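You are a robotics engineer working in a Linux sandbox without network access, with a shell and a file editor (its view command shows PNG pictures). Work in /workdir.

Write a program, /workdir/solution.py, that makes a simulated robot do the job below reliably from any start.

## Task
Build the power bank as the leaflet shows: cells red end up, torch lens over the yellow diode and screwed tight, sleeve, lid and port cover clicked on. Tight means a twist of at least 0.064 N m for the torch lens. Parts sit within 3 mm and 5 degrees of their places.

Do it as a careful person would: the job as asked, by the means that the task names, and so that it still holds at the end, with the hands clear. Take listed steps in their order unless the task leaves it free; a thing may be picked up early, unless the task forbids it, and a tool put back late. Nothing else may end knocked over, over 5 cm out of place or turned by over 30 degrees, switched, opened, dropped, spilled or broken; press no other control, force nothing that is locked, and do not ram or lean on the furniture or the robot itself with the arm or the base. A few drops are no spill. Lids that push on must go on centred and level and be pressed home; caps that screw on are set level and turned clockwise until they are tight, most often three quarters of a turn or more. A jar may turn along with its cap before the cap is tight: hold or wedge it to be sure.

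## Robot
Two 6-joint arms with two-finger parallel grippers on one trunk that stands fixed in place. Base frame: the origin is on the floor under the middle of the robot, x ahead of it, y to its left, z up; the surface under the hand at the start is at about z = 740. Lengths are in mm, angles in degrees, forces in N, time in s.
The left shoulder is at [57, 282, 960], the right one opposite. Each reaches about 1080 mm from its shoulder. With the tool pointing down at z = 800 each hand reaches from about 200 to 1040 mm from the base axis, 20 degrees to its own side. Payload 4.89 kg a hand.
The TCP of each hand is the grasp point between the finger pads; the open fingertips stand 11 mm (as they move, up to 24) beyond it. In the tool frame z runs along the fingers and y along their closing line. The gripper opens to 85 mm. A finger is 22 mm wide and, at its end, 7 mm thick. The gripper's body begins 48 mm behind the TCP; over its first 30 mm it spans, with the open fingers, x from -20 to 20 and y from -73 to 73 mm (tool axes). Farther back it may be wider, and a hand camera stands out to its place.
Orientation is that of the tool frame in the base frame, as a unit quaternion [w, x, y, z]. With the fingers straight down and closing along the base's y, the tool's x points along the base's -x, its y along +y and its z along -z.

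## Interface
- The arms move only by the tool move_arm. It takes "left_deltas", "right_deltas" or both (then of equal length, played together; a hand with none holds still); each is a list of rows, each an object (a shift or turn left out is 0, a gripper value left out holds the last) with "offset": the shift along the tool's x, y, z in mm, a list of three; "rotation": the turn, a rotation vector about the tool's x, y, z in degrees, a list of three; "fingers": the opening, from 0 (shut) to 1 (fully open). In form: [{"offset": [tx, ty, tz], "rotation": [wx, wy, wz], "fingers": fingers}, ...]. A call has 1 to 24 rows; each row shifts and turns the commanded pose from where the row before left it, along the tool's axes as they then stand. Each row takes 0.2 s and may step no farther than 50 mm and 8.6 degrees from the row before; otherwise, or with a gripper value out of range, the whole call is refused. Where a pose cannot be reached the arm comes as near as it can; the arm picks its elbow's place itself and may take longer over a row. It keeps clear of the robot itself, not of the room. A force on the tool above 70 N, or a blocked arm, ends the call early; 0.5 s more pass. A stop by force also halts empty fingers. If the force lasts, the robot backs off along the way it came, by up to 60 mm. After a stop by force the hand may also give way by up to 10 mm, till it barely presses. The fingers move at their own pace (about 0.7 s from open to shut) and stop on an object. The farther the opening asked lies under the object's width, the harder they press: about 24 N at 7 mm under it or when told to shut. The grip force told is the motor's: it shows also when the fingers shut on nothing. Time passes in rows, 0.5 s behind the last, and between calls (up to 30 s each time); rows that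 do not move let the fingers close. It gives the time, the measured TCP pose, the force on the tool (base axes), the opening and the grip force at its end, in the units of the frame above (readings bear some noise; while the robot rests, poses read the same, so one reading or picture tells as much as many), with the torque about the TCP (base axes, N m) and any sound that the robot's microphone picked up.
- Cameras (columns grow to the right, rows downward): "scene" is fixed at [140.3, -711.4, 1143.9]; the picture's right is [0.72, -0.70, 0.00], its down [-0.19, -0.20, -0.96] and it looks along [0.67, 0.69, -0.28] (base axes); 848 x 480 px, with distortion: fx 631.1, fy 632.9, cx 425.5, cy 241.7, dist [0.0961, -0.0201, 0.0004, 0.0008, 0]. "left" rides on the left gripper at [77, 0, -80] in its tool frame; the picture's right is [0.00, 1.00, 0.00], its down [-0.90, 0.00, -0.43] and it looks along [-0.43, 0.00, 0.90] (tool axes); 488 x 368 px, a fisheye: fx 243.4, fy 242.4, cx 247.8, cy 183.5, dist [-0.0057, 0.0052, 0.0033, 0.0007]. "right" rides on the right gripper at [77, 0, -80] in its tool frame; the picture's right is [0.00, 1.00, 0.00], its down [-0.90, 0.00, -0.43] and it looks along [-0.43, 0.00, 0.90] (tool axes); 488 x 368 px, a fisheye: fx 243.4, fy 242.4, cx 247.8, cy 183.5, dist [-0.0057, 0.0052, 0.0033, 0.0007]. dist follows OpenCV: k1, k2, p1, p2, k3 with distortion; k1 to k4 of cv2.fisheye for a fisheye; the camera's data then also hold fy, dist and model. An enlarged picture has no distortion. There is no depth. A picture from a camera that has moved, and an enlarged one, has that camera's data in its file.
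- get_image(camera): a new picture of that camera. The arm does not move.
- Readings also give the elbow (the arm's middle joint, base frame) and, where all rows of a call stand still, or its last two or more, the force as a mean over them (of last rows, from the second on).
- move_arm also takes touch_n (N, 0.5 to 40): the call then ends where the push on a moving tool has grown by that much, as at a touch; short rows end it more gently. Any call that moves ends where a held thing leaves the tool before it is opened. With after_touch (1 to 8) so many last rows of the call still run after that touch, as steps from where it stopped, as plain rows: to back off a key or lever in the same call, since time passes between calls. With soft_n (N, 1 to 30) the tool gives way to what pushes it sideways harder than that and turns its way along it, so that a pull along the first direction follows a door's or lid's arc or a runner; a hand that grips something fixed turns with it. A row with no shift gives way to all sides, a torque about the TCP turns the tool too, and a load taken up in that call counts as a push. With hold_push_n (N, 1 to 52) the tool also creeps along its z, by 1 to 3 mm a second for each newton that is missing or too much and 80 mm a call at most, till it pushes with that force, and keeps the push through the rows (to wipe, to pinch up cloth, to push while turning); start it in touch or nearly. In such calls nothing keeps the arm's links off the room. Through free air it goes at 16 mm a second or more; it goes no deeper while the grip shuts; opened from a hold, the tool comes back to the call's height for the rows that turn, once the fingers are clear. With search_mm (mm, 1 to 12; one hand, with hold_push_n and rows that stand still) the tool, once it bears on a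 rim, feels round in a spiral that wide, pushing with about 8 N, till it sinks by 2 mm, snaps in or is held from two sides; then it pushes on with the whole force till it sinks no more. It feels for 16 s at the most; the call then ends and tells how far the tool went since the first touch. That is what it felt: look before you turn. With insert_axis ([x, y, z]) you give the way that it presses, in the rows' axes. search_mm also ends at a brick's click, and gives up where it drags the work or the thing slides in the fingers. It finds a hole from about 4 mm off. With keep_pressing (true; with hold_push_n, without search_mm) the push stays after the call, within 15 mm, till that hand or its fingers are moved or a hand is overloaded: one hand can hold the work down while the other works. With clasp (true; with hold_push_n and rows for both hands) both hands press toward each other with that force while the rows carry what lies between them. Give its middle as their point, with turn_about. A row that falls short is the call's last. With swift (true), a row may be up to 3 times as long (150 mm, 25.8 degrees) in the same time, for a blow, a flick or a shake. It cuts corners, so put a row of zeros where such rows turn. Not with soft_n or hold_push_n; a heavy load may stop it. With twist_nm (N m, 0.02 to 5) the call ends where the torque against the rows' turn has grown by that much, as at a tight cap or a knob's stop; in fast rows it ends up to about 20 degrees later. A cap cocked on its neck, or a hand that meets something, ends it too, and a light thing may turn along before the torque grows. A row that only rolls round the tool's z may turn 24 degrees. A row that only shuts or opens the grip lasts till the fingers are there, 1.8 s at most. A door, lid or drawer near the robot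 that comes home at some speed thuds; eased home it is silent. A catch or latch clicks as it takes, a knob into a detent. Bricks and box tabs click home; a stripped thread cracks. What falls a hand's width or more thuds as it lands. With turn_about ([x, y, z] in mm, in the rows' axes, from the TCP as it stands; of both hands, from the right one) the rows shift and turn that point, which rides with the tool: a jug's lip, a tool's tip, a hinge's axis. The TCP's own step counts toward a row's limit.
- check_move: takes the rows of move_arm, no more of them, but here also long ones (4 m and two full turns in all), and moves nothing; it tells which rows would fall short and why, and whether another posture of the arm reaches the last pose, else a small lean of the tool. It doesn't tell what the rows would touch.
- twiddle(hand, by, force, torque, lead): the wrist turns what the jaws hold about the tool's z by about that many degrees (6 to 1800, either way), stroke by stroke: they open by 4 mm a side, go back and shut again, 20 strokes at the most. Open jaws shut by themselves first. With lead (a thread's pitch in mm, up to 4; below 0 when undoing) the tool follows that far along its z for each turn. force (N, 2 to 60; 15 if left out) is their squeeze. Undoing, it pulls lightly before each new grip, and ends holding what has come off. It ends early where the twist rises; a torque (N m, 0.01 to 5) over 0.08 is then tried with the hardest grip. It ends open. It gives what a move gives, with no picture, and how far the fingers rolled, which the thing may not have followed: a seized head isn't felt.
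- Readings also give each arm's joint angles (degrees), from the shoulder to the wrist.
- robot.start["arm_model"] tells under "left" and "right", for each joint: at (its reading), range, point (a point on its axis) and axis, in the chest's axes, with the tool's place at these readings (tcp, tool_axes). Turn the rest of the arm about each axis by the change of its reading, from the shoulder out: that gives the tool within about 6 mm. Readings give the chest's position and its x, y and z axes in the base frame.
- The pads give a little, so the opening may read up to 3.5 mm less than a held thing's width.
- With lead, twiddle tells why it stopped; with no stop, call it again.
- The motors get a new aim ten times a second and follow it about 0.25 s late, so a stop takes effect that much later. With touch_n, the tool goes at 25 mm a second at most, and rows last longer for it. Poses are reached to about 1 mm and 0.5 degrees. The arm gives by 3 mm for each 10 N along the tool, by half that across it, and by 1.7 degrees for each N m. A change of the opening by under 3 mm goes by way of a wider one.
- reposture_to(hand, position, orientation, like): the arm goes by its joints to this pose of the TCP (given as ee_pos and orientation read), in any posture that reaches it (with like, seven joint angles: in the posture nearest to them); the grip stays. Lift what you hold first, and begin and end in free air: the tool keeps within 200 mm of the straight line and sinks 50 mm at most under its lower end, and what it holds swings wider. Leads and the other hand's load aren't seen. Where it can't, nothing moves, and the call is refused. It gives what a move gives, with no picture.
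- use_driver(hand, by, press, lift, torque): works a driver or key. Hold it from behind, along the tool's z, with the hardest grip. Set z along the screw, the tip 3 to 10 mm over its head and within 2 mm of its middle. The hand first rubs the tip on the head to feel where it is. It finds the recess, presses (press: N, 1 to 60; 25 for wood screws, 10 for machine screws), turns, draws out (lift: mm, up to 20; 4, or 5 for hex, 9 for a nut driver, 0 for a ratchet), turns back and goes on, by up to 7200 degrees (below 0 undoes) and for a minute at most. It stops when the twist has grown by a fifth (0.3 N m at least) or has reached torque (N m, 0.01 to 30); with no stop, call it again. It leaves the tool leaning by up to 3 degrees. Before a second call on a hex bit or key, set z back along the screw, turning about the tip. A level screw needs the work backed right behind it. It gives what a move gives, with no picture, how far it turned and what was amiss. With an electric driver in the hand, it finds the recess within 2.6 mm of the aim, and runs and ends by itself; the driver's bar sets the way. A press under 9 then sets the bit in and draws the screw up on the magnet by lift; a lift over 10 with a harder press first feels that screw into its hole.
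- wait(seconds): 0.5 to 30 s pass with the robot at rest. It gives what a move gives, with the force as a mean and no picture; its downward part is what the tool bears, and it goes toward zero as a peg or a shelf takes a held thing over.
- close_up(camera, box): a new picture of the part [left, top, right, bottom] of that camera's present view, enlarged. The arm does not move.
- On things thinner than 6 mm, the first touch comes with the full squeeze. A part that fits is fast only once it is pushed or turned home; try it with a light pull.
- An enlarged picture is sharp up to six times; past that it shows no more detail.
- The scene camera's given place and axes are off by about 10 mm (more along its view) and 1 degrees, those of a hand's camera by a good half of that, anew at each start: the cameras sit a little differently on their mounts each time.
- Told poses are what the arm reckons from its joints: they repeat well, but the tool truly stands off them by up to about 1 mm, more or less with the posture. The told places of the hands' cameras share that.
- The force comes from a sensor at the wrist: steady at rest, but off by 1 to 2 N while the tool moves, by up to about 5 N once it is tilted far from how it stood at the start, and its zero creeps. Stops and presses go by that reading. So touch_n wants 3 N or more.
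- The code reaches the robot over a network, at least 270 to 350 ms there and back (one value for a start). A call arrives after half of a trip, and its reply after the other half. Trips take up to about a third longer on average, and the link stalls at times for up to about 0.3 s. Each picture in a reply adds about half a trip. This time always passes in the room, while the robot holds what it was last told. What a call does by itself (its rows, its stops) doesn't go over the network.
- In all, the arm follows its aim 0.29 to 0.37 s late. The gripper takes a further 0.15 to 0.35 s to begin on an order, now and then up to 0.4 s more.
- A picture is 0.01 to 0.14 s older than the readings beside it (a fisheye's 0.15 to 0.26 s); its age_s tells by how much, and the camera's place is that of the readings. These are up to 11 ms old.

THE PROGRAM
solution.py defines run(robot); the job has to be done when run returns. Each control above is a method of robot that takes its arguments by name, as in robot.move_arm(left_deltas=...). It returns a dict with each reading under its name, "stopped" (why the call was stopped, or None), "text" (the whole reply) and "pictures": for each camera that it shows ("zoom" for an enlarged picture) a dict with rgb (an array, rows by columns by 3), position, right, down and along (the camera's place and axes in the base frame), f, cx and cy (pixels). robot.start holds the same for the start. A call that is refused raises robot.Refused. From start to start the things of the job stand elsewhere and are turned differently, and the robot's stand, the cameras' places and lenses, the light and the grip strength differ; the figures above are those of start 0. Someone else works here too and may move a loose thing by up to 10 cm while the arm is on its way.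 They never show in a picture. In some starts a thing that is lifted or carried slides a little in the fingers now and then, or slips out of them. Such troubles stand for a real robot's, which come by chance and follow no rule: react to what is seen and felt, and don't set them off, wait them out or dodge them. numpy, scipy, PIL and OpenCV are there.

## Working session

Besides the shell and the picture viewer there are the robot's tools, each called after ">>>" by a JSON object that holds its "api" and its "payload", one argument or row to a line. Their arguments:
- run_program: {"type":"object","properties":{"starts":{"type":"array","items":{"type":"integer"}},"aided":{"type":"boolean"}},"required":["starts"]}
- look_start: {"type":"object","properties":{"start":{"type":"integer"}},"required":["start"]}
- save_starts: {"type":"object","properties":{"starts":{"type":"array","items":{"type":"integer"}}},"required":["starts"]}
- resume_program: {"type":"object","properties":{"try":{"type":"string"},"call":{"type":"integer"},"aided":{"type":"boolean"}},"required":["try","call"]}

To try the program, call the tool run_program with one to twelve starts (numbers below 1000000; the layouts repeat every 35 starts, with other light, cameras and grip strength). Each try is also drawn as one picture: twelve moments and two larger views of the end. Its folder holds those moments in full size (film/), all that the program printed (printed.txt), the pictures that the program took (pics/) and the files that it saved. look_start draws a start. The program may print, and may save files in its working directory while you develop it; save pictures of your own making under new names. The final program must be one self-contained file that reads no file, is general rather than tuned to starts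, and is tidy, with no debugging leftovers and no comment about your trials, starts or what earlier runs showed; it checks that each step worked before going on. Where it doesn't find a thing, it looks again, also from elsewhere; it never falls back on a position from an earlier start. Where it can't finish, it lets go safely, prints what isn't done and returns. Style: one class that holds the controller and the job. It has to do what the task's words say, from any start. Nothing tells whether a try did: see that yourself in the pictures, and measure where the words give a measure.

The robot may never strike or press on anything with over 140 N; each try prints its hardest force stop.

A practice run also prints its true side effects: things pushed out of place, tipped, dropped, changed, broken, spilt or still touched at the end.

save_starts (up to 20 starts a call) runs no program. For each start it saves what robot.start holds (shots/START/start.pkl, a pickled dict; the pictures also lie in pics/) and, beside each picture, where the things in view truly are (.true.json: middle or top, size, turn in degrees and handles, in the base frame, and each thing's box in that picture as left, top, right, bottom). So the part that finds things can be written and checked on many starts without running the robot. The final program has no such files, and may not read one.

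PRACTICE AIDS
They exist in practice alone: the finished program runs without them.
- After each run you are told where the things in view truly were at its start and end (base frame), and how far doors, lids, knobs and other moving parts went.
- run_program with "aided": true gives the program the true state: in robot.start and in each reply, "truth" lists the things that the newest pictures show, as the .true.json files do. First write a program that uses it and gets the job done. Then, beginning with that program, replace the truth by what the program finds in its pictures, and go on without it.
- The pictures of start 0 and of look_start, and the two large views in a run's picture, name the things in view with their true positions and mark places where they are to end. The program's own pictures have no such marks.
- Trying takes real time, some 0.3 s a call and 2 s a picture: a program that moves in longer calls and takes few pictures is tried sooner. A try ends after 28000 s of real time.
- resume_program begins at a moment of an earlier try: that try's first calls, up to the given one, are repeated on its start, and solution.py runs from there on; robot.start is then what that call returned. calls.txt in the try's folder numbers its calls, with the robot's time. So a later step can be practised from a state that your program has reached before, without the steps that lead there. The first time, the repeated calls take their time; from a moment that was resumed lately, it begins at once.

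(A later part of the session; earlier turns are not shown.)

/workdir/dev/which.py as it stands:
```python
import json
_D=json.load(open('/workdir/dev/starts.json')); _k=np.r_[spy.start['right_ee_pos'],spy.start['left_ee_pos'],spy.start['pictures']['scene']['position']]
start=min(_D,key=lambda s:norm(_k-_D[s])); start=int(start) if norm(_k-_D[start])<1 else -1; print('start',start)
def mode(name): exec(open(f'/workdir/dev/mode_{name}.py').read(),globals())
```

```bash
cd /workdir; grep -n "STEP 13" runs/033_start13/log.txt; sed -n '/STEP 13/,$p' runs/033_start13/log.txt | grep -v "pic#\|visit>travel" | cut -c1-230 | head -70
```

```text
657:    ===== STEP 13 plus plate at call 405 real 1399
    ===== STEP 13 plus plate at call 405 real 1399
    attempt at call 405
    plan fit plus plate [ 839.86 -340.33  756.87] yaw 90.1 tilt 0.0 0.1s right cost 20.7 grasp [ 0.    0.   19.68] tilt 0 open 58.8 rolls 94 74
    measure shallow holder [864.55 -46.19 809.68] yaw -89.6 tilt 0.3 d [-0.32 -0.17  0.18] [-0.05  0.27  0.19] sc 1.00 | mid [864.6 -46.2 815.4] true [865.0, -46.0, 819.0] -90.0 0
406 t1174/1401 r fit>pick>travel n13 at [840.1, -340.1, 849.4] F [1.1, 0.2, 0.3] Tz 0.01 w 58.9  
    detect plus plate ['[ 840.79 -340.42  756.48] yaw 90.1 tilt 0.0 sc 1.00'] | mid [ 840.8 -340.4  757.5] true [842.0, -340.0, 757.0] -90.0 0
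408 t1179/1405 r fit>pick>lower n16 at [841.4, -340.7, 775.5] F [0.9, 0.4, 0.3] Tz 0.01 w 58.9  
    lowered True off [ 0.61 -0.29 -0.66] [-0.24  0.08  0.1 ] slack 141
409 t1181/1408 r fit>pick>grip n1 at [841.4, -340.7, 775.6] F [0.5, 0.4, 0.2] Tz 0.0 w 42.9  
    DROPPED plus plate row 7
411 t1187/1413 r fit>travel n15 at [855.7, -156.3, 861.6] F [0.5, 0.3, 0.0] Tz 0.0 w 0.0 test drop 
    TROUBLE the plus plate left the fingers
    SEARCH plus plate 3 [ -17. -204.    0.]
    candidates ['[ 852. -208.  748.] tilt 1 sc 1.00', '[ 852. -187.  749.] tilt 1 sc 0.74']
    INSPECT plus plate pics 139 from [ 852.29 -208.4   748.31] -> True [ 852.84 -208.45  747.65] yaw 90.3 tilt 0.1 sc 0.95 vis 1.00 top [ 852.84 -208.45  748.  ] yaw 90.3 tilt 0.0 | mid [ 852.8 -208.4  749. ] true [854.0, -208.0, 
    SEARCH END missing 0
    attempt at call 423
    plan fit plus plate [ 852.84 -208.45  748.  ] yaw 90.3 tilt 0.0 0.3s right cost 34.1 grasp [ 0.    0.   22.58] tilt 0 open 58.8 rolls 85 74
    measure shallow holder [864.54 -46.2  809.7 ] yaw -89.6 tilt 0.3 d [ 0.02 -0.    0.2 ] [-0.06  0.27  0.01] sc 1.00 | mid [864.5 -46.2 815.4] true [865.0, -46.0, 819.0] -90.0 0
424 t1222/1446 r fit>pick>travel n9 at [853.3, -208.3, 849.3] F [0.8, 0.4, -0.3] Tz 0.02 w 58.9  
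    glance True moved [ 0.35 -0.26  0.  ] [ 0.    0.   -0.01] sc 1.0 | mid [ 853.2 -208.7  749. ] true [854.0, -208.0, 749.0] -90.0 0
426 t1228/1451 r fit>pick>lower n21 at [852.8, -208.0, 769.3] F [0.4, 0.3, 0.7] Tz 0.03 w 58.9  
    lowered True off [-0.39  0.71  0.72] [-0.16 -0.    0.01] slack 105
427 t1230/1455 r fit>pick>grip n1 at [852.8, -207.8, 773.4] F [-3.2, 1.2, 9.4] Tz 0.0 w 0.0  
428 t1233/1458 r fit>pick>let_go n4 at [853.2, -208.4, 799.1] F [0.5, 0.5, -0.2] Tz 0.0 w 59.3  
    TROUBLE the plus plate was not caught
    SEARCH plus plate 3 [ -12. -164.    0.]
    candidates ['[ 852. -209.  749.] tilt 1 sc 1.00', '[ 852. -187.  750.] tilt 1 sc 0.74']
    INSPECT plus plate pics 146 from [ 852.41 -208.58  748.73] -> True [ 852.89 -208.41  747.72] yaw 90.4 tilt 0.2 sc 0.99 vis 1.00 top [ 852.89 -208.4   748.  ] yaw 90.4 tilt 0.0 | mid [ 852.9 -208.4  749. ] true [854.0, -208.0, 
    SEARCH END missing 0
    attempt at call 440
    plan fit plus plate [ 852.89 -208.4   748.  ] yaw 90.4 tilt 0.0 0.4s right cost 38.4 grasp [-14.     0.    22.58] tilt 0 open 58.8 rolls 86 75
    measure shallow holder [864.54 -46.18 809.67] yaw -89.6 tilt 0.3 d [-0.02 -0.    0.17] [-0.06  0.27 -0.01] sc 1.00 | mid [864.5 -46.2 815.4] true [865.0, -46.0, 819.0] -90.0 0
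441 t1268/1488 r fit>pick>travel n9 at [852.6, -222.7, 849.5] F [0.6, 0.3, 0.2] Tz 0.01 w 59.3  
    glance True moved [ 0.26 -0.2   0.  ] [0.   0.   0.03] sc 1.0 | mid [ 853.2 -208.6  749. ] true [854.0, -208.0, 749.0] -90.0 0
443 t1274/1493 r fit>pick>lower n21 at [853.8, -222.4, 769.4] F [0.5, 0.5, 0.2] Tz -0.01 w 59.3  
    lowered True off [0.54 0.2  0.82] [-0.08  0.24 -0.25] slack 109
444 t1276/1496 r fit>pick>grip n1 at [852.9, -222.0, 773.3] F [-3.1, 0.0, 8.0] Tz 0.01 w 0.0  
445 t1279/1499 r fit>pick>let_go n4 at [853.4, -222.3, 799.2] F [0.8, 0.1, -0.7] Tz -0.01 w 58.9  
    TROUBLE the plus plate was not caught
    SEARCH plus plate 3 [ -12. -164.    0.]
    candidates ['[ 852. -209.  749.] tilt 1 sc 1.00', '[ 852. -187.  750.] tilt 1 sc 0.74']
    INSPECT plus plate pics 153 from [ 852.39 -208.52  748.75] -> True [ 853.16 -208.44  747.7 ] yaw 90.5 tilt 0.1 sc 1.00 vis 1.00 top [ 853.16 -208.43  748.  ] yaw 90.5 tilt 0.0 | mid [ 853.2 -208.4  749. ] true [854.0, -208.0, 
    SEARCH END missing 0
    attempt at call 457
    plan fit plus plate [ 853.16 -208.43  748.  ] yaw 90.5 tilt 0.0 0.4s right cost 38.5 grasp [14.    0.   22.58] tilt 0 open 58.8 rolls 84 73
    measure shallow holder [864.54 -46.17 809.67] yaw -89.6 tilt 0.3 d [-0.01  0.    0.17] [-0.06  0.28  0.01] sc 1.00 | mid [864.5 -46.2 815.4] true [865.0, -46.0, 819.0] -90.0 0
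458 t1314/1529 r fit>pick>travel n9 at [852.2, -194.5, 849.5] F [-0.1, -0.1, 0.4] Tz 0.0 w 59.3  
    glance True moved [ 0.25 -0.28  0.  ] [0.   0.   0.03] sc 1.0 | mid [ 853.4 -208.7  749. ] true [854.0, -208.0, 749.0] -90.0 0
460 t1320/1533 r fit>pick>lower n21 at [853.2, -195.1, 769.9] F [0.8, 0.2, 0.1] Tz 0.01 w 59.3  
    lowered True off [-0.08 -0.39  1.32] [ 0.   -0.16  0.1 ] slack 102
461 t1322/1536 r fit>pick>grip n1 at [852.7, -194.7, 773.1] F [-4.1, -0.5, 9.0] Tz -0.03 w 0.0  
462 t1326/1540 r fit>pick>let_go n4 at [853.3, -194.4, 799.2] F [0.6, 0.0, -0.2] Tz -0.03 w 59.3  
    TROUBLE the plus plate was not caught
    SEARCH plus plate 3 [ -11. -164.    0.]
    candidates ['[ 853. -208.  749.] tilt 1 sc 1.00', '[ 852. -187.  750.] tilt 1 sc 0.74']
    INSPECT plus plate pics 160 from [ 853.06 -208.48  748.57] -> True [ 853.44 -208.33  747.64] yaw 90.4 tilt 0.1 sc 0.98 vis 1.00 top [ 853.44 -208.33  748.  ] yaw 90.4 tilt 0.0 | mid [ 853.4 -208.3  749. ] true [855.0, -208.0, 
    SEARCH END missing 0
    attempt at call 474
    plan fit plus plate [ 853.44 -208.33  748.  ] yaw 90.4 tilt 0.0 0.5s right cost 42.1 grasp [ 0.    0.   22.58] tilt 0 open 58.8 rolls 85 74
    measure shallow holder [864.54 -46.18 809.67] yaw -89.6 tilt 0.3 d [ 0.01 -0.    0.17] [-0.06  0.28  0.  ] sc 1.00 | mid [864.5 -46.2 815.4] true [865.0, -46.0, 819.0] -90.0 0
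475 t1360/1570 r fit>pick>travel n9 at [853.3, -208.5, 849.8] F [0.5, 0.3, 0.4] Tz 0.02 w 59.3  
    glance True moved [ 0.16 -0.32  0.  ] [0.   0.   0.03] sc 1.0 | mid [ 853.6 -208.6  749. ] true [855.0, -208.0, 749.0] -90.0 0
477 t1366/1574 r fit>pick>lower n21 at [853.5, -208.5, 769.3] F [0.0, 0.6, 0.5] Tz 0.03 w 59.3  
    lowered True off [-0.1   0.15  0.72] [ 0.   -0.16 -0.01] slack 105
478 t1368/1577 r fit>pick>grip n1 at [852.8, -208.5, 773.3] F [-2.8, -0.3, 8.2] Tz -0.02 w 0.0  
479 t1371/1580 r fit>pick>let_go n4 at [853.3, -208.7, 799.9] F [0.4, -0.1, -0.1] Tz -0.02 w 58.9  
    TROUBLE the plus plate was not caught
    SEARCH plus plate 3 [ -11. -164.    0.]
    candidates ['[ 853. -209.  749.] tilt 1 sc 1.00', '[ 852. -188.  750.] tilt 1 sc 0.74']
```

```bash
cd /workdir; sed -n '/STEP 0/,$p' runs/033_start17/log.txt | grep -v "pic#\|visit>travel\|travel>travel" | cut -c1-260 | head -50; echo; sed -n '/#### FLIP/,$p' runs/033_start0/log.txt | grep -v "pic#\|^[0-9]* t" | cut -c1-260
```

```text
    ===== STEP 0 minus plate at call 51 real 152
    attempt at call 51
    plan fit minus plate [ 759.67 -199.63  755.65] yaw 89.9 tilt 0.0 0.3s right cost 29.4 grasp [ 0.    0.   19.68] tilt 0 open 50.8 rolls 83 74
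53 t156/170 r fit>sight_stack>travel n19 at [863.5, -46.2, 841.7] F [-0.4, 0.5, 0.3] Tz 0.02 w 85.1  
    measure jig [864.71 -44.68 748.34] yaw -90.0 tilt 0.0 d [-0.8   1.33  0.34] [-0.01  0.03  0.1 ] sc 1.00 
55 t160/173 r fit>pick>travel n10 at [759.7, -200.0, 851.1] F [0.2, -0.3, 0.1] Tz -0.01 w 51.1  
    detect minus plate ['[ 759.8  -199.57  756.66] yaw 90.0 tilt 0.0 sc 1.00'] | mid [ 759.8 -199.6  757.7] true [760.0, -200.0, 757.0] -90.0 0
57 t165/178 r fit>pick>lower n16 at [760.0, -199.9, 776.1] F [-0.4, 0.1, 0.2] Tz 0.0 w 51.1  
    lowered True off [ 0.2  -0.33 -0.24] [-0.08 -0.24  0.34] slack 193
58 t167/180 r fit>pick>grip n1 at [759.8, -199.8, 776.3] F [-0.2, -0.1, 0.7] Tz 0.0 w 42.9  
    DROPPED minus plate row 7
60 t174/185 r fit>travel n12 at [865.1, -44.8, 852.1] F [-0.3, -0.2, 0.3] Tz 0.02 w 0.0 test drop 
    TROUBLE the minus plate left the fingers
    SEARCH minus plate 3 [-51. -77.   0.]
    candidates ['[ 811. -117.  769.] tilt 22 sc 1.00', '[ 812. -137.  775.] tilt 22 sc 0.76']
    INSPECT minus plate pics 26 from [ 810.91 -117.15  768.67] -> False [ 821.11 -107.42  764.72] yaw 1.6 tilt 21.4 sc 0.22 vis 1.00 top False | mid [ 810.9 -117.2  768.7] true [811.0, -118.0, 769.0] -89.0 22 1s
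    INSPECT minus plate pics 31 from [ 811.8  -136.74  775.41] -> False None False | mid [ 811.8 -136.7  775.4] true [811.0, -118.0, 769.0] -89.0 22 1s
    candidates ['[ 810. -118.  771.] tilt 22 sc 1.00', '[ 811. -138.  779.] tilt 22 sc 0.73']
    candidates ['[ 810. -117.  771.] tilt 23 sc 1.00', '[ 810. -137.  779.] tilt 23 sc 0.70']
    SEARCH END missing 1
    SEARCH minus plate 49 [-90 200   0]
    candidates ['[891. 107. 783.] tilt 5 sc 0.50', '[881. 109. 789.] tilt 17 sc 0.43']
    candidates ['[909. 240. 829.] tilt 36 sc 0.50', '[913. 237. 758.] tilt 12 sc 0.56']
    INSPECT minus plate pics 40 from [909.38 240.36 828.63] -> False [911.67 239.3  824.42] yaw 90.1 tilt 7.9 sc 0.35 vis 1.00 top False | mid [909.4 240.4 828.6] true [811.0, -118.0, 769.0] -89.0 22 3s
    INSPECT minus plate pics 45 from [912.97 237.22 757.93] -> False [912.04 239.51 752.2 ] yaw 89.9 tilt 2.2 sc 0.24 vis 0.67 top False | mid [913.  237.2 757.9] true [811.0, -118.0, 769.0] -89.0 22 2s
    candidates ['[643. -15. 797.] tilt 26 sc 0.38', '[700. 213. 779.] tilt 14 sc 0.30']
    candidates ['[701. 284. 846.] tilt 21 sc 0.29', '[711. 258. 819.] tilt 32 sc 0.27']
    candidates ['[914. 239. 815.] tilt 4 sc 0.50', '[910. 241. 825.] tilt 9 sc 0.48']
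    candidates ['[710. 223. 768.] tilt 9 sc 0.33', '[690. 273. 781.] tilt 11 sc 0.28']
    candidates ['[ 810. -118.  769.] tilt 22 sc 1.00', '[810. -98. 761.] tilt 21 sc 0.72']
    INSPECT minus plate pics 55 from [ 810.5  -117.59  769.38] -> False [ 821.09 -107.47  765.01] yaw 1.6 tilt 21.6 sc 0.22 vis 1.00 top False | mid [ 810.5 -117.6  769.4] true [811.0, -118.0, 769.0] -89.0 22 1s
    INSPECT minus plate pics 60 from [810.42 -97.58 760.87] -> False [ 820.96 -107.58  764.82] yaw 1.4 tilt 21.5 sc 0.21 vis 1.00 top False | mid [810.4 -97.6 760.9] true [811.0, -118.0, 769.0] -89.0 22 4s
    candidates ['[859. -50. 800.] tilt 15 sc 0.34', '[905.  63. 792.] tilt 23 sc 0.34']
    candidates ['[681. -62. 774.] tilt 5 sc 0.57', '[670. -66. 785.] tilt 8 sc 0.45']
    INSPECT minus plate pics 67 from [680.52 -62.17 773.67] -> False [692.94 -58.89 759.58] yaw 33.4 tilt 6.6 sc 0.35 vis 1.00 top False | mid [680.5 -62.2 773.7] true [811.0, -118.0, 769.0] -89.0 22 5s
    candidates ['[ 812. -116.  768.] tilt 22 sc 1.00', '[ 812. -136.  776.] tilt 22 sc 0.72']
    INSPECT minus plate pics 73 from [ 812.09 -136.32  775.65] -> False [ 800.03 -127.96  772.57] yaw 1.5 tilt 21.6 sc 0.22 vis 1.00 top False | mid [ 812.1 -136.3  775.6] true [811.0, -118.0, 769.0] -89.0 22 1s
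    candidates ['[ 825. -198.  799.] tilt 15 sc 0.45', '[ 826. -198.  808.] tilt 23 sc 0.46']
    candidates ['[672. -77. 777.] tilt 7 sc 0.49', '[658. -86. 775.] tilt 2 sc 0.41']
    candidates ['[ 826. -357.  769.] tilt 5 sc 0.52', '[ 832. -347.  760.] tilt 2 sc 0.51']
    INSPECT minus plate pics 81 from [ 825.82 -357.38  768.69] -> False [ 833.82 -345.63  756.47] yaw 90.0 tilt 0.7 sc 0.28 vis 1.00 top False | mid [ 825.8 -357.4  768.7] true [811.0, -118.0, 769.0] -89.0 22 4s
    candidates ['[ 848. -357.  758.] tilt 19 sc 0.34', '[ 833. -357.  766.] tilt 9 sc 0.29']
    candidates ['[ 720. -357.  747.] tilt 2 sc 0.23', '[ 723. -357.  749.] tilt 20 sc 0.23']
    candidates ['[895.  97. 781.] tilt 6 sc 0.49', '[891.  97. 780.] tilt 24 sc 0.43']
    candidates ['[909. 230. 834.] tilt 3 sc 0.51', '[903. 110. 799.] tilt 8 sc 0.36']
    candidates ['[699. 205. 799.] tilt 6 sc 0.34', '[705. 123. 774.] tilt 13 sc 0.31']
    candidates ['[720. 238. 832.] tilt 3 sc 0.37', '[720. 222. 832.] tilt 1 sc 0.31']
    candidates ['[975. 240. 768.] tilt 70 sc 0.56', '[974. 254. 770.] tilt 70 sc 0.56']
    INSPECT minus plate pics 93 from [974.67 239.78 768.42] -> False [961.34 265.77 747.08] yaw 89.3 tilt 2.2 sc 0.28 vis 0.73 top False | mid [974.7 239.8 768.4] true [811.0, -118.0, 769.0] -89.0 22 5s
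    candidates ['[414. 412. 752.] tilt 14 sc 0.43', '[413. 409. 750.] tilt 2 sc 0.42']

    #### FLIP torch lens
    plan aside0 torch lens [ 925.82 -300.07  748.01] yaw -0.1 tilt 0.0 0.1s right cost 20.3 grasp [ 0.    0.   26.93] tilt 0 open 41 rolls 16 19
    detect torch lens ['[ 925.6  -299.33  748.01] yaw -0.1 tilt 0.0 sc 1.00'] 
    lowered True off [-0.2  -0.47  0.05] [-0.14  0.22  0.11] slack 51
    lowered True off [0.2  0.66 0.47] [ 0.06 -0.22  0.02] slack 309
    lowered True off [0.1  0.26 8.67] [ 0.06 -0.22  0.02] slack 310
    EXPECT [ 629.5  -175.56  740.  ] yaw 29.9 tilt 0.0 [ 629.5  -175.56  747.5 ]
    INSPECT torch lens pics 24 from [ 629.5  -175.56  747.5 ] -> True [ 629.94 -175.14  740.44] yaw -3.7 tilt 1.8 sc 1.00 vis 1.00 top [ 629.77 -175.29  740.  ] yaw -3.7 tilt 0.0  4s
    plan aside90 torch lens [ 629.77 -175.29  740.  ] yaw -3.7 tilt 0.0 0.2s right cost 35.6 grasp [-15.38   0.    28.4 ] tilt 40 open 41 rolls 34 64
    lowered True off [-0.01 -0.45 -0.  ] [ 0.27 -0.03  0.1 ] slack 456
    lowered True off [ 0.39 -0.03  0.12] [ 0.13 -0.02 -0.27] slack 172
    lowered True off [-0.01 -0.33  8.32] [-0.19  0.    0.03] slack 173
    EXPECT [ 625.57 -312.05  752.5 ] yaw 76.9 tilt 90.0 [ 629.33 -305.56  752.5 ]
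    INSPECT torch lens pics 29 from [ 629.33 -305.56  752.5 ] -> False [ 634.08 -295.15  744.48] yaw -14.6 tilt 46.0 sc 0.57 vis 1.00 top False  5s
    plan aside180 torch lens [ 625.57 -312.05  752.5 ] yaw 76.9 tilt 90.0 0.7s right cost 36.8 grasp [-18.4    0.   -13.88] tilt 130 open 41.0 rolls 78 90
    lowered True off [-0.01 -0.14 -0.4 ] [ 0.18 -0.12 -0.04] slack 452
    lowered True off [-0.12 -0.55  0.02] [ 0.06 -0.06  0.13] slack 192
    lowered True off [ 0.18 -0.45 10.52] [-0.08  0.01  0.25] slack 192
    EXPECT [ 629.5  -175.56  754.  ] yaw -90.1 tilt 180.0 [ 629.5  -175.56  746.5 ]
    INSPECT torch lens pics 34 from [ 629.5  -175.56  746.5 ] -> True [ 631.66 -171.35  743.42] yaw -155.5 tilt 25.4 sc 0.70 vis 1.00 all [ 631.66 -171.35  743.42] yaw -155.5 tilt 25.4  4s
    #### RECOVER torch lens
    SEARCH torch lens 3 [-205. -100.    0.]
    candidates ['[ 622. -178.  770.] tilt 1 sc 1.00', '[ 748. -165.  784.] tilt 141 sc 0.67']
    INSPECT torch lens pics 40 from [ 622.34 -178.13  770.04] -> True [ 633.04 -175.14  742.55] yaw 113.9 tilt 18.5 sc 0.71 vis 1.00 all [ 633.04 -175.14  742.55] yaw 113.9 tilt 18.5  4s
    SEARCH END missing 0
    plan aside0 torch lens [ 633.04 -175.14  742.55] yaw 113.9 tilt 18.5 0.4s right cost 23.2 grasp [ 3.33  0.   28.23] tilt 8 open 41 rolls -2 88
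    glance False moved [0. 0. 0.] [0. 0. 0.] sc 0.62 
    INSPECT torch lens pics 46 from [ 630.66 -175.13  749.66] -> True [ 631.89 -171.37  743.29] yaw -81.3 tilt 23.7 sc 0.70 vis 1.00 all [ 631.89 -171.37  743.29] yaw -81.3 tilt 23.7  5s
    TROUBLE the torch lens needs another grasp
    plan aside0 torch lens [ 631.89 -171.37  743.29] yaw 3.8 tilt 23.7 0.5s right cost 23.2 grasp [ 3.33  0.   28.23] tilt 8 open 41 rolls 45 88
    glance False moved [0. 0. 0.] [0. 0. 0.] sc 0.62 
    INSPECT torch lens pics 52 from [ 630.3  -173.93  750.16] -> False [ 633.81 -174.63  742.97] yaw 158.7 tilt 22.9 sc 0.68 vis 1.00 all False  6s
    TROUBLE the torch lens was not where it had been seen
    SEARCH torch lens 3 [-233. -126.    0.]
    candidates ['[ 621. -180.  769.] tilt 1 sc 1.00', '[ 625. -177.  764.] tilt 30 sc 0.77']
    INSPECT torch lens pics 58 from [ 620.63 -179.61  768.87] -> True [ 632.04 -171.17  743.45] yaw -88.8 tilt 26.0 sc 0.71 vis 1.00 all [ 632.04 -171.17  743.45] yaw -88.8 tilt 26.0  4s
    SEARCH END missing 0
    plan aside0 torch lens [ 632.04 -171.17  743.45] yaw -88.8 tilt 26.0 0.4s right cost 22.9 grasp [ 3.33  0.   28.23] tilt 8 open 41 rolls 52 88
    glance False moved [0. 0. 0.] [0. 0. 0.] sc 0.62 
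    INSPECT torch lens pics 64 from [ 630.29 -173.95  750.19] -> False [ 633.93 -174.49  743.1 ] yaw 158.6 tilt 24.5 sc 0.68 vis 1.00 all False  4s
    TROUBLE the torch lens was not where it had been seen
    SEARCH torch lens 3 [-232. -126.    0.]
    candidates ['[ 620. -180.  769.] tilt 0 sc 1.00', '[ 629. -176.  756.] tilt 29 sc 0.88']
    INSPECT torch lens pics 70 from [ 620.45 -179.82  769.32] -> True [ 632.49 -171.91  743.5 ] yaw -85.8 tilt 23.5 sc 0.68 vis 1.00 all [ 632.49 -171.91  743.5 ] yaw -85.8 tilt 23.5  7s
    SEARCH END missing 0
    plan aside0 torch lens [ 632.49 -171.91  743.5 ] yaw -85.8 tilt 23.5 0.7s right cost 22.8 grasp [ 3.33  0.   28.23] tilt 8 open 41 rolls 40 88
    glance True moved [-0.89 -1.04 -0.4 ] [-0.1  -0.15  0.01] sc 0.69 
    lowered True off [-0.32  0.43  0.16] [-0.08 -0.1  -0.18] slack 371
    lowered True off [ 0.28  0.5  -0.93] [-0.1  -0.08 -0.05] slack 310
    lowered True off [ 0.58  0.5  14.37] [-0.1  -0.08 -0.05] slack 312
    INSPECT torch lens pics 76 from [ 629.33 -305.56  747.5 ] -> True [ 630.06 -308.55  743.29] yaw -165.2 tilt 22.7 sc 0.69 vis 1.00 all [ 630.06 -308.55  743.29] yaw -165.2 tilt 22.7  6s
    UPRIGHT AGAIN True
    #### FLIP port cover
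    plan aside0 port cover [ 942.63 -370.25  747.96] yaw 16.3 tilt 0.0 0.1s right cost 21.1 grasp [ 0.   0.  28.5] tilt 0 open 28 rolls 22 19
    detect port cover ['[ 941.37 -369.79  748.03] yaw 16.2 tilt 0.0 sc 1.00'] 
    lowered True off [-0.17 -0.2   0.87] [-0.15  0.21 -0.13] slack 42
    lowered True off [0.3  0.06 0.3 ] [-0.08 -0.14  0.02] slack 308
    lowered True off [0.1  0.06 9.5 ] [-0.08 -0.14  0.02] slack 310
    EXPECT [ 629.5  -175.56  740.  ] yaw 29.9 tilt 0.0 [ 629.5  -175.56  742.  ]
    INSPECT port cover pics 82 from [ 629.5  -175.56  742.  ] -> True [ 630.24 -175.23  740.08] yaw 29.9 tilt 1.1 sc 0.99 vis 1.00 top [ 630.28 -175.23  740.  ] yaw 29.9 tilt 0.0  8s
    plan aside90 port cover [ 630.28 -175.23  740.  ] yaw 29.9 tilt 0.0 0.1s right cost 37.8 grasp [15.62  0.   29.89] tilt 40 open 28 rolls 12 85
    lowered True off [-0.73 -0.45 -0.09] [-0.15  0.02 -0.02] slack 113
    lowered True off [-0.33  0.16  0.88] [ 0.01 -0.01  0.1 ] slack 404
    lowered True off [-0.53 -0.04  7.48] [ 0.01 -0.01  0.1 ] slack 402
    EXPECT [564.67 -43.47 757.  ] yaw 89.9 tilt 90.0 [564.67 -45.47 757.  ]
    INSPECT port cover pics 87 from [564.67 -45.47 757.  ] -> True [566.7  -67.16 747.95] yaw 95.1 tilt 1.6 sc 1.00 vis 1.00 top [566.7  -67.16 747.95] yaw 95.1 tilt 1.6  7s
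    plan aside180 port cover [564.67 -43.47 757.  ] yaw 89.9 tilt 90.0 1.6s left cost 35.0 grasp [ 18.35  -0.   -15.34] tilt 130 open 42.0 rolls -69 -22
    lowered True off [ 0.11 -0.57  0.65] [ 0.21 -0.1  -0.06] slack 345
    TROUBLE the port cover was not caught
    #### FLIP lid
    plan aside0 lid [914.2   99.23 748.8 ] yaw -89.9 tilt 0.0 0.5s left cost 21.7 grasp [ 0.    0.   27.09] tilt 0 open 68 rolls -78 -53
    detect lid ['[914.8   99.24 748.4 ] yaw -90.1 tilt 0.0 sc 1.00'] 
    lowered True off [ 0.   -0.44  1.12] [-0.08 -0.09  0.06] slack 12
    lowered True off [ 0.6  -0.24  0.01] [-0.07 -0.35 -0.07] slack 322
    lowered True off [ 0.5  -0.24  9.91] [-0.11 -0.2  -0.07] slack 324
    EXPECT [630.   214.44 740.  ] yaw -60.1 tilt 0.0 [630.   214.44 747.  ]
    INSPECT lid pics 93 from [630.   214.44 747.  ] -> True [630.28 214.43 740.25] yaw -60.0 tilt 0.1 sc 0.98 vis 1.00 top [630.29 214.44 740.  ] yaw -60.0 tilt 0.0  13s
    plan aside90 lid [630.29 214.44 740.  ] yaw -60.0 tilt 0.0 0.2s left cost 34.6 grasp [13.23  0.   29.34] tilt 40 open 68 rolls -35 59
    lowered True off [-0.02  0.31 -0.94] [-0.1   0.04 -0.1 ] slack 169
    lowered True off [ 0.41 -0.29 -0.03] [-0.12 -0.11  0.02] slack 490
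    lowered True off [ 0.31 -0.19  8.67] [-0.12 -0.11  0.02] slack 487
    EXPECT [568.33  78.46 798.  ] yaw -74.9 tilt 90.0 [564.83  84.53 798.  ]
    INSPECT lid pics 98 from [564.83  84.53 798.  ] -> False [592.97 101.41 795.19] yaw 23.3 tilt 93.1 sc 0.30 vis 0.61 all False  13s
    plan aside180 lid [568.33  78.46 798.  ] yaw -74.9 tilt 90.0 1.0s left cost 35.8 grasp [50.84 -0.   -6.23] tilt 130 open 68.0 rolls 155 62
    lowered True off [ 0.06 -0.26 -0.04] [-0.22 -0.14  0.07] slack 136
    lowered True off [0.26 0.21 0.67] [-0.07  0.33  0.1 ] slack 547
    lowered True off [0.56 0.21 8.67] [-0.07  0.33  0.1 ] slack 544
    EXPECT [565.   214.53 760.  ] yaw 119.9 tilt 180.0 [565.   214.53 753.  ]
    INSPECT lid pics 103 from [565.   214.53 753.  ] -> True [566.71 212.3  759.57] yaw -59.8 tilt 174.5 sc 0.98 vis 0.50 all [566.71 212.3  759.57] yaw -59.8 tilt 174.5  11s
    #### RECOVER lid
    SEARCH lid 3 [-268.  288.    0.]
    candidates ['[682. 200. 805.] tilt 47 sc 0.95', '[686. 221. 801.] tilt 47 sc 0.94']
    INSPECT lid pics 109 from [681.73 200.46 805.38] -> False [708.99 210.47 782.19] yaw 92.6 tilt 71.4 sc 0.52 vis 0.72 all False  13s
    INSPECT lid pics 114 from [685.94 221.11 800.84] -> False [700.3  199.52 789.69] yaw 80.4 tilt 60.6 sc 0.38 vis 0.95 all False  12s
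    candidates ['[700. 200. 790.] tilt 50 sc 0.89', '[565. 214. 754.] tilt 165 sc 1.00']
    INSPECT lid pics 120 from [699.75 200.35 790.19] -> False [725.33 170.44 804.56] yaw -90.2 tilt 97.8 sc 0.47 vis 0.80 all False  12s
    INSPECT lid pics 125 from [564.86 214.26 754.11] -> True [567.54 212.82 758.31] yaw -59.8 tilt 174.1 sc 0.99 vis 0.51 all [567.54 212.82 758.31] yaw -59.8 tilt 174.1  12s
    SEARCH END missing 0
    plan aside0 lid [567.54 212.82 758.31] yaw -59.8 tilt 174.1 0.1s None
    plan aside45 lid [567.54 212.82 758.31] yaw -59.8 tilt 174.1 0.1s None
    plan aside90 lid [567.54 212.82 758.31] yaw -59.8 tilt 174.1 0.3s left cost 36.2 grasp [-13.23   0.    -8.84] tilt 140 open 68.0 rolls 117 54
    glance True moved [-0.3   0.15 -1.22] [0.05 0.69 0.13] sc 1.0 
    lowered True off [ 0.57 -0.47 -0.71] [-0.19  0.04 -0.02] slack 492
    lowered True off [ 0.59 -0.84 -0.23] [ 0.09  0.23 -0.27] slack 332
    lowered True off [0.89 0.36 6.57] [-0.2  -0.05  0.08] slack 330
    plan aside0 lid [623.77  80.95 798.  ] yaw 33.7 tilt 90.0 1.0s left cost 36.9 grasp [-49.95   0.    26.3 ] tilt 42 open 68.0 rolls 27 48
    detect lid [] 
    glance False moved [0. 0. 0.] [0. 0. 0.] sc 0.69 
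    INSPECT lid pics 132 from [629.83  84.44 798.  ] -> False [635.66  88.15 802.23] yaw 139.0 tilt 89.3 sc 0.49 vis 0.83 all False  13s
    TROUBLE the lid was not where it had been seen
    SEARCH lid 3 [-241.  126.    0.]
    candidates ['[692. 150. 830.] tilt 159 sc 0.89', '[664. 142. 773.] tilt 89 sc 0.85']
    INSPECT lid pics 138 from [691.64 150.5  829.79] -> False [723.06 137.09 841.76] yaw -90.5 tilt 135.8 sc 0.38 vis 0.48 all False  13s
    INSPECT lid pics 143 from [664.01 141.81 772.92] -> False [685.34 149.05 788.58] yaw 90.0 tilt 74.0 sc 0.41 vis 0.78 all False  11s
    candidates ['[704. 124. 786.] tilt 52 sc 0.93', '[707. 177. 782.] tilt 51 sc 0.89']
    INSPECT lid pics 149 from [703.53 123.61 786.19] -> False [718.73 100.53 827.59] yaw -22.4 tilt 82.5 sc 0.51 vis 0.57 all False  11s
    INSPECT lid pics 154 from [707.01 176.86 782.16] -> False [698.7  165.16 766.93] yaw -90.1 tilt 148.5 sc 0.44 vis 0.65 all False  11s
    candidates ['[672. -76. 770.] tilt 149 sc 0.83', '[696.   5. 772.] tilt 105 sc 0.68']
    INSPECT lid pics 160 from [671.62 -75.73 770.08] -> False [672.35 -33.1  782.96] yaw 75.6 tilt 62.4 sc 0.27 vis 0.90 all False  12s
    INSPECT lid pics 165 from [696.07   4.55 772.38] -> False [681.96  28.83 764.49] yaw 90.0 tilt 65.1 sc 0.40 vis 0.98 all False  11s
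    SEARCH END missing 1
    #### FLIP plus plate
    plan aside0 plus plate [ 842.97 -340.06  756.93] yaw 89.9 tilt 0.0 0.7s right cost 25.1 grasp [ 0.    0.   22.58] tilt 0 open 58.8 rolls -86 -4
    detect plus plate ['[ 842.6  -339.55  756.78] yaw 90.0 tilt 0.0 sc 1.00'] | mid [ 842.6 -339.6  757.8] true [842.0, -340.0, 757.0] -90.0 0
    lowered True off [-0.    0.55 -1.26] [ 0.16 -0.    0.01] slack 139
    lowered True off [-0.73 -0.13 -0.68] [-0.23 -0.11  0.04] slack 214
    lowered True off [-0.43 -0.43  7.72] [-0.23 -0.11  0.04] slack 215
    EXPECT [564.83  84.53 740.  ] yaw -0.1 tilt 0.0 [564.83  84.53 741.  ]
    INSPECT plus plate pics 171 from [564.83  84.53 741.  ] -> True [564.57  83.16 740.18] yaw -0.2 tilt 0.1 sc 0.99 vis 1.00 top [564.57  83.16 740.  ] yaw -0.2 tilt 0.0 | mid [564.6  83.2 741. ] true [565.0, 84.0, 741.0] 0.0 0 4s
    plan aside0 plus plate [564.57  83.16 740.  ] yaw -0.2 tilt 0.0 0.8s left cost 30.8 grasp [ 0.    0.   22.58] tilt 0 open 58.8 rolls 21 8
    glance True moved [-0.07  0.22  0.  ] [0. 0. 0.] sc 0.99 | mid [564.5  83.4 741. ] true [565.0, 84.0, 741.0] 0.0 0
    lowered True off [0.39 0.02 0.02] [-0.11 -0.11 -0.04] slack 323
    TROUBLE the plus plate was not caught
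```

```bash
cd /workdir; ls; ls src dev; wc -l src/*; cat dev/mode.py; cat dev/build.sh
```

```text
dev
ef.py
lib0.py
m1.py
m2.py
m3.py
m4.py
m5.py
m6.py
mont.py
pics
runs
shots
solution.py
src
start0
tmp
truthlist.py
dev:
__pycache__
build.sh
core.py
cv.py
ed.py
fv.py
gl.py
gl.sh
gv.py
gv2.py
lay.py
log.sh
mode.py
mode_drops.py
mode_flip.py
mode_stats.py
ph.py
resume.txt
sh.py
starts.json
sv.py
tp.py
tv.py
which.py
wrap.py
wrapper_solution.py

src:
a_geometry.py
b_parts.py
c_vision.py
d_robot.py
e_job.py
f_class.py
  143 src/a_geometry.py
  174 src/b_parts.py
  200 src/c_vision.py
   81 src/d_robot.py
  145 src/e_job.py
  697 src/f_class.py
 1440 total
exec(open('/workdir/dev/which.py').read())
if start==0: ORDER=['torch lens','port cover','lid','plus plate']; mode('flip')
else: mode('drops')
cd /workdir; cat src/a_geometry.py src/b_parts.py src/c_vision.py src/d_robot.py src/e_job.py src/f_class.py > dev/core.py; python -m py_compile dev/core.py
```

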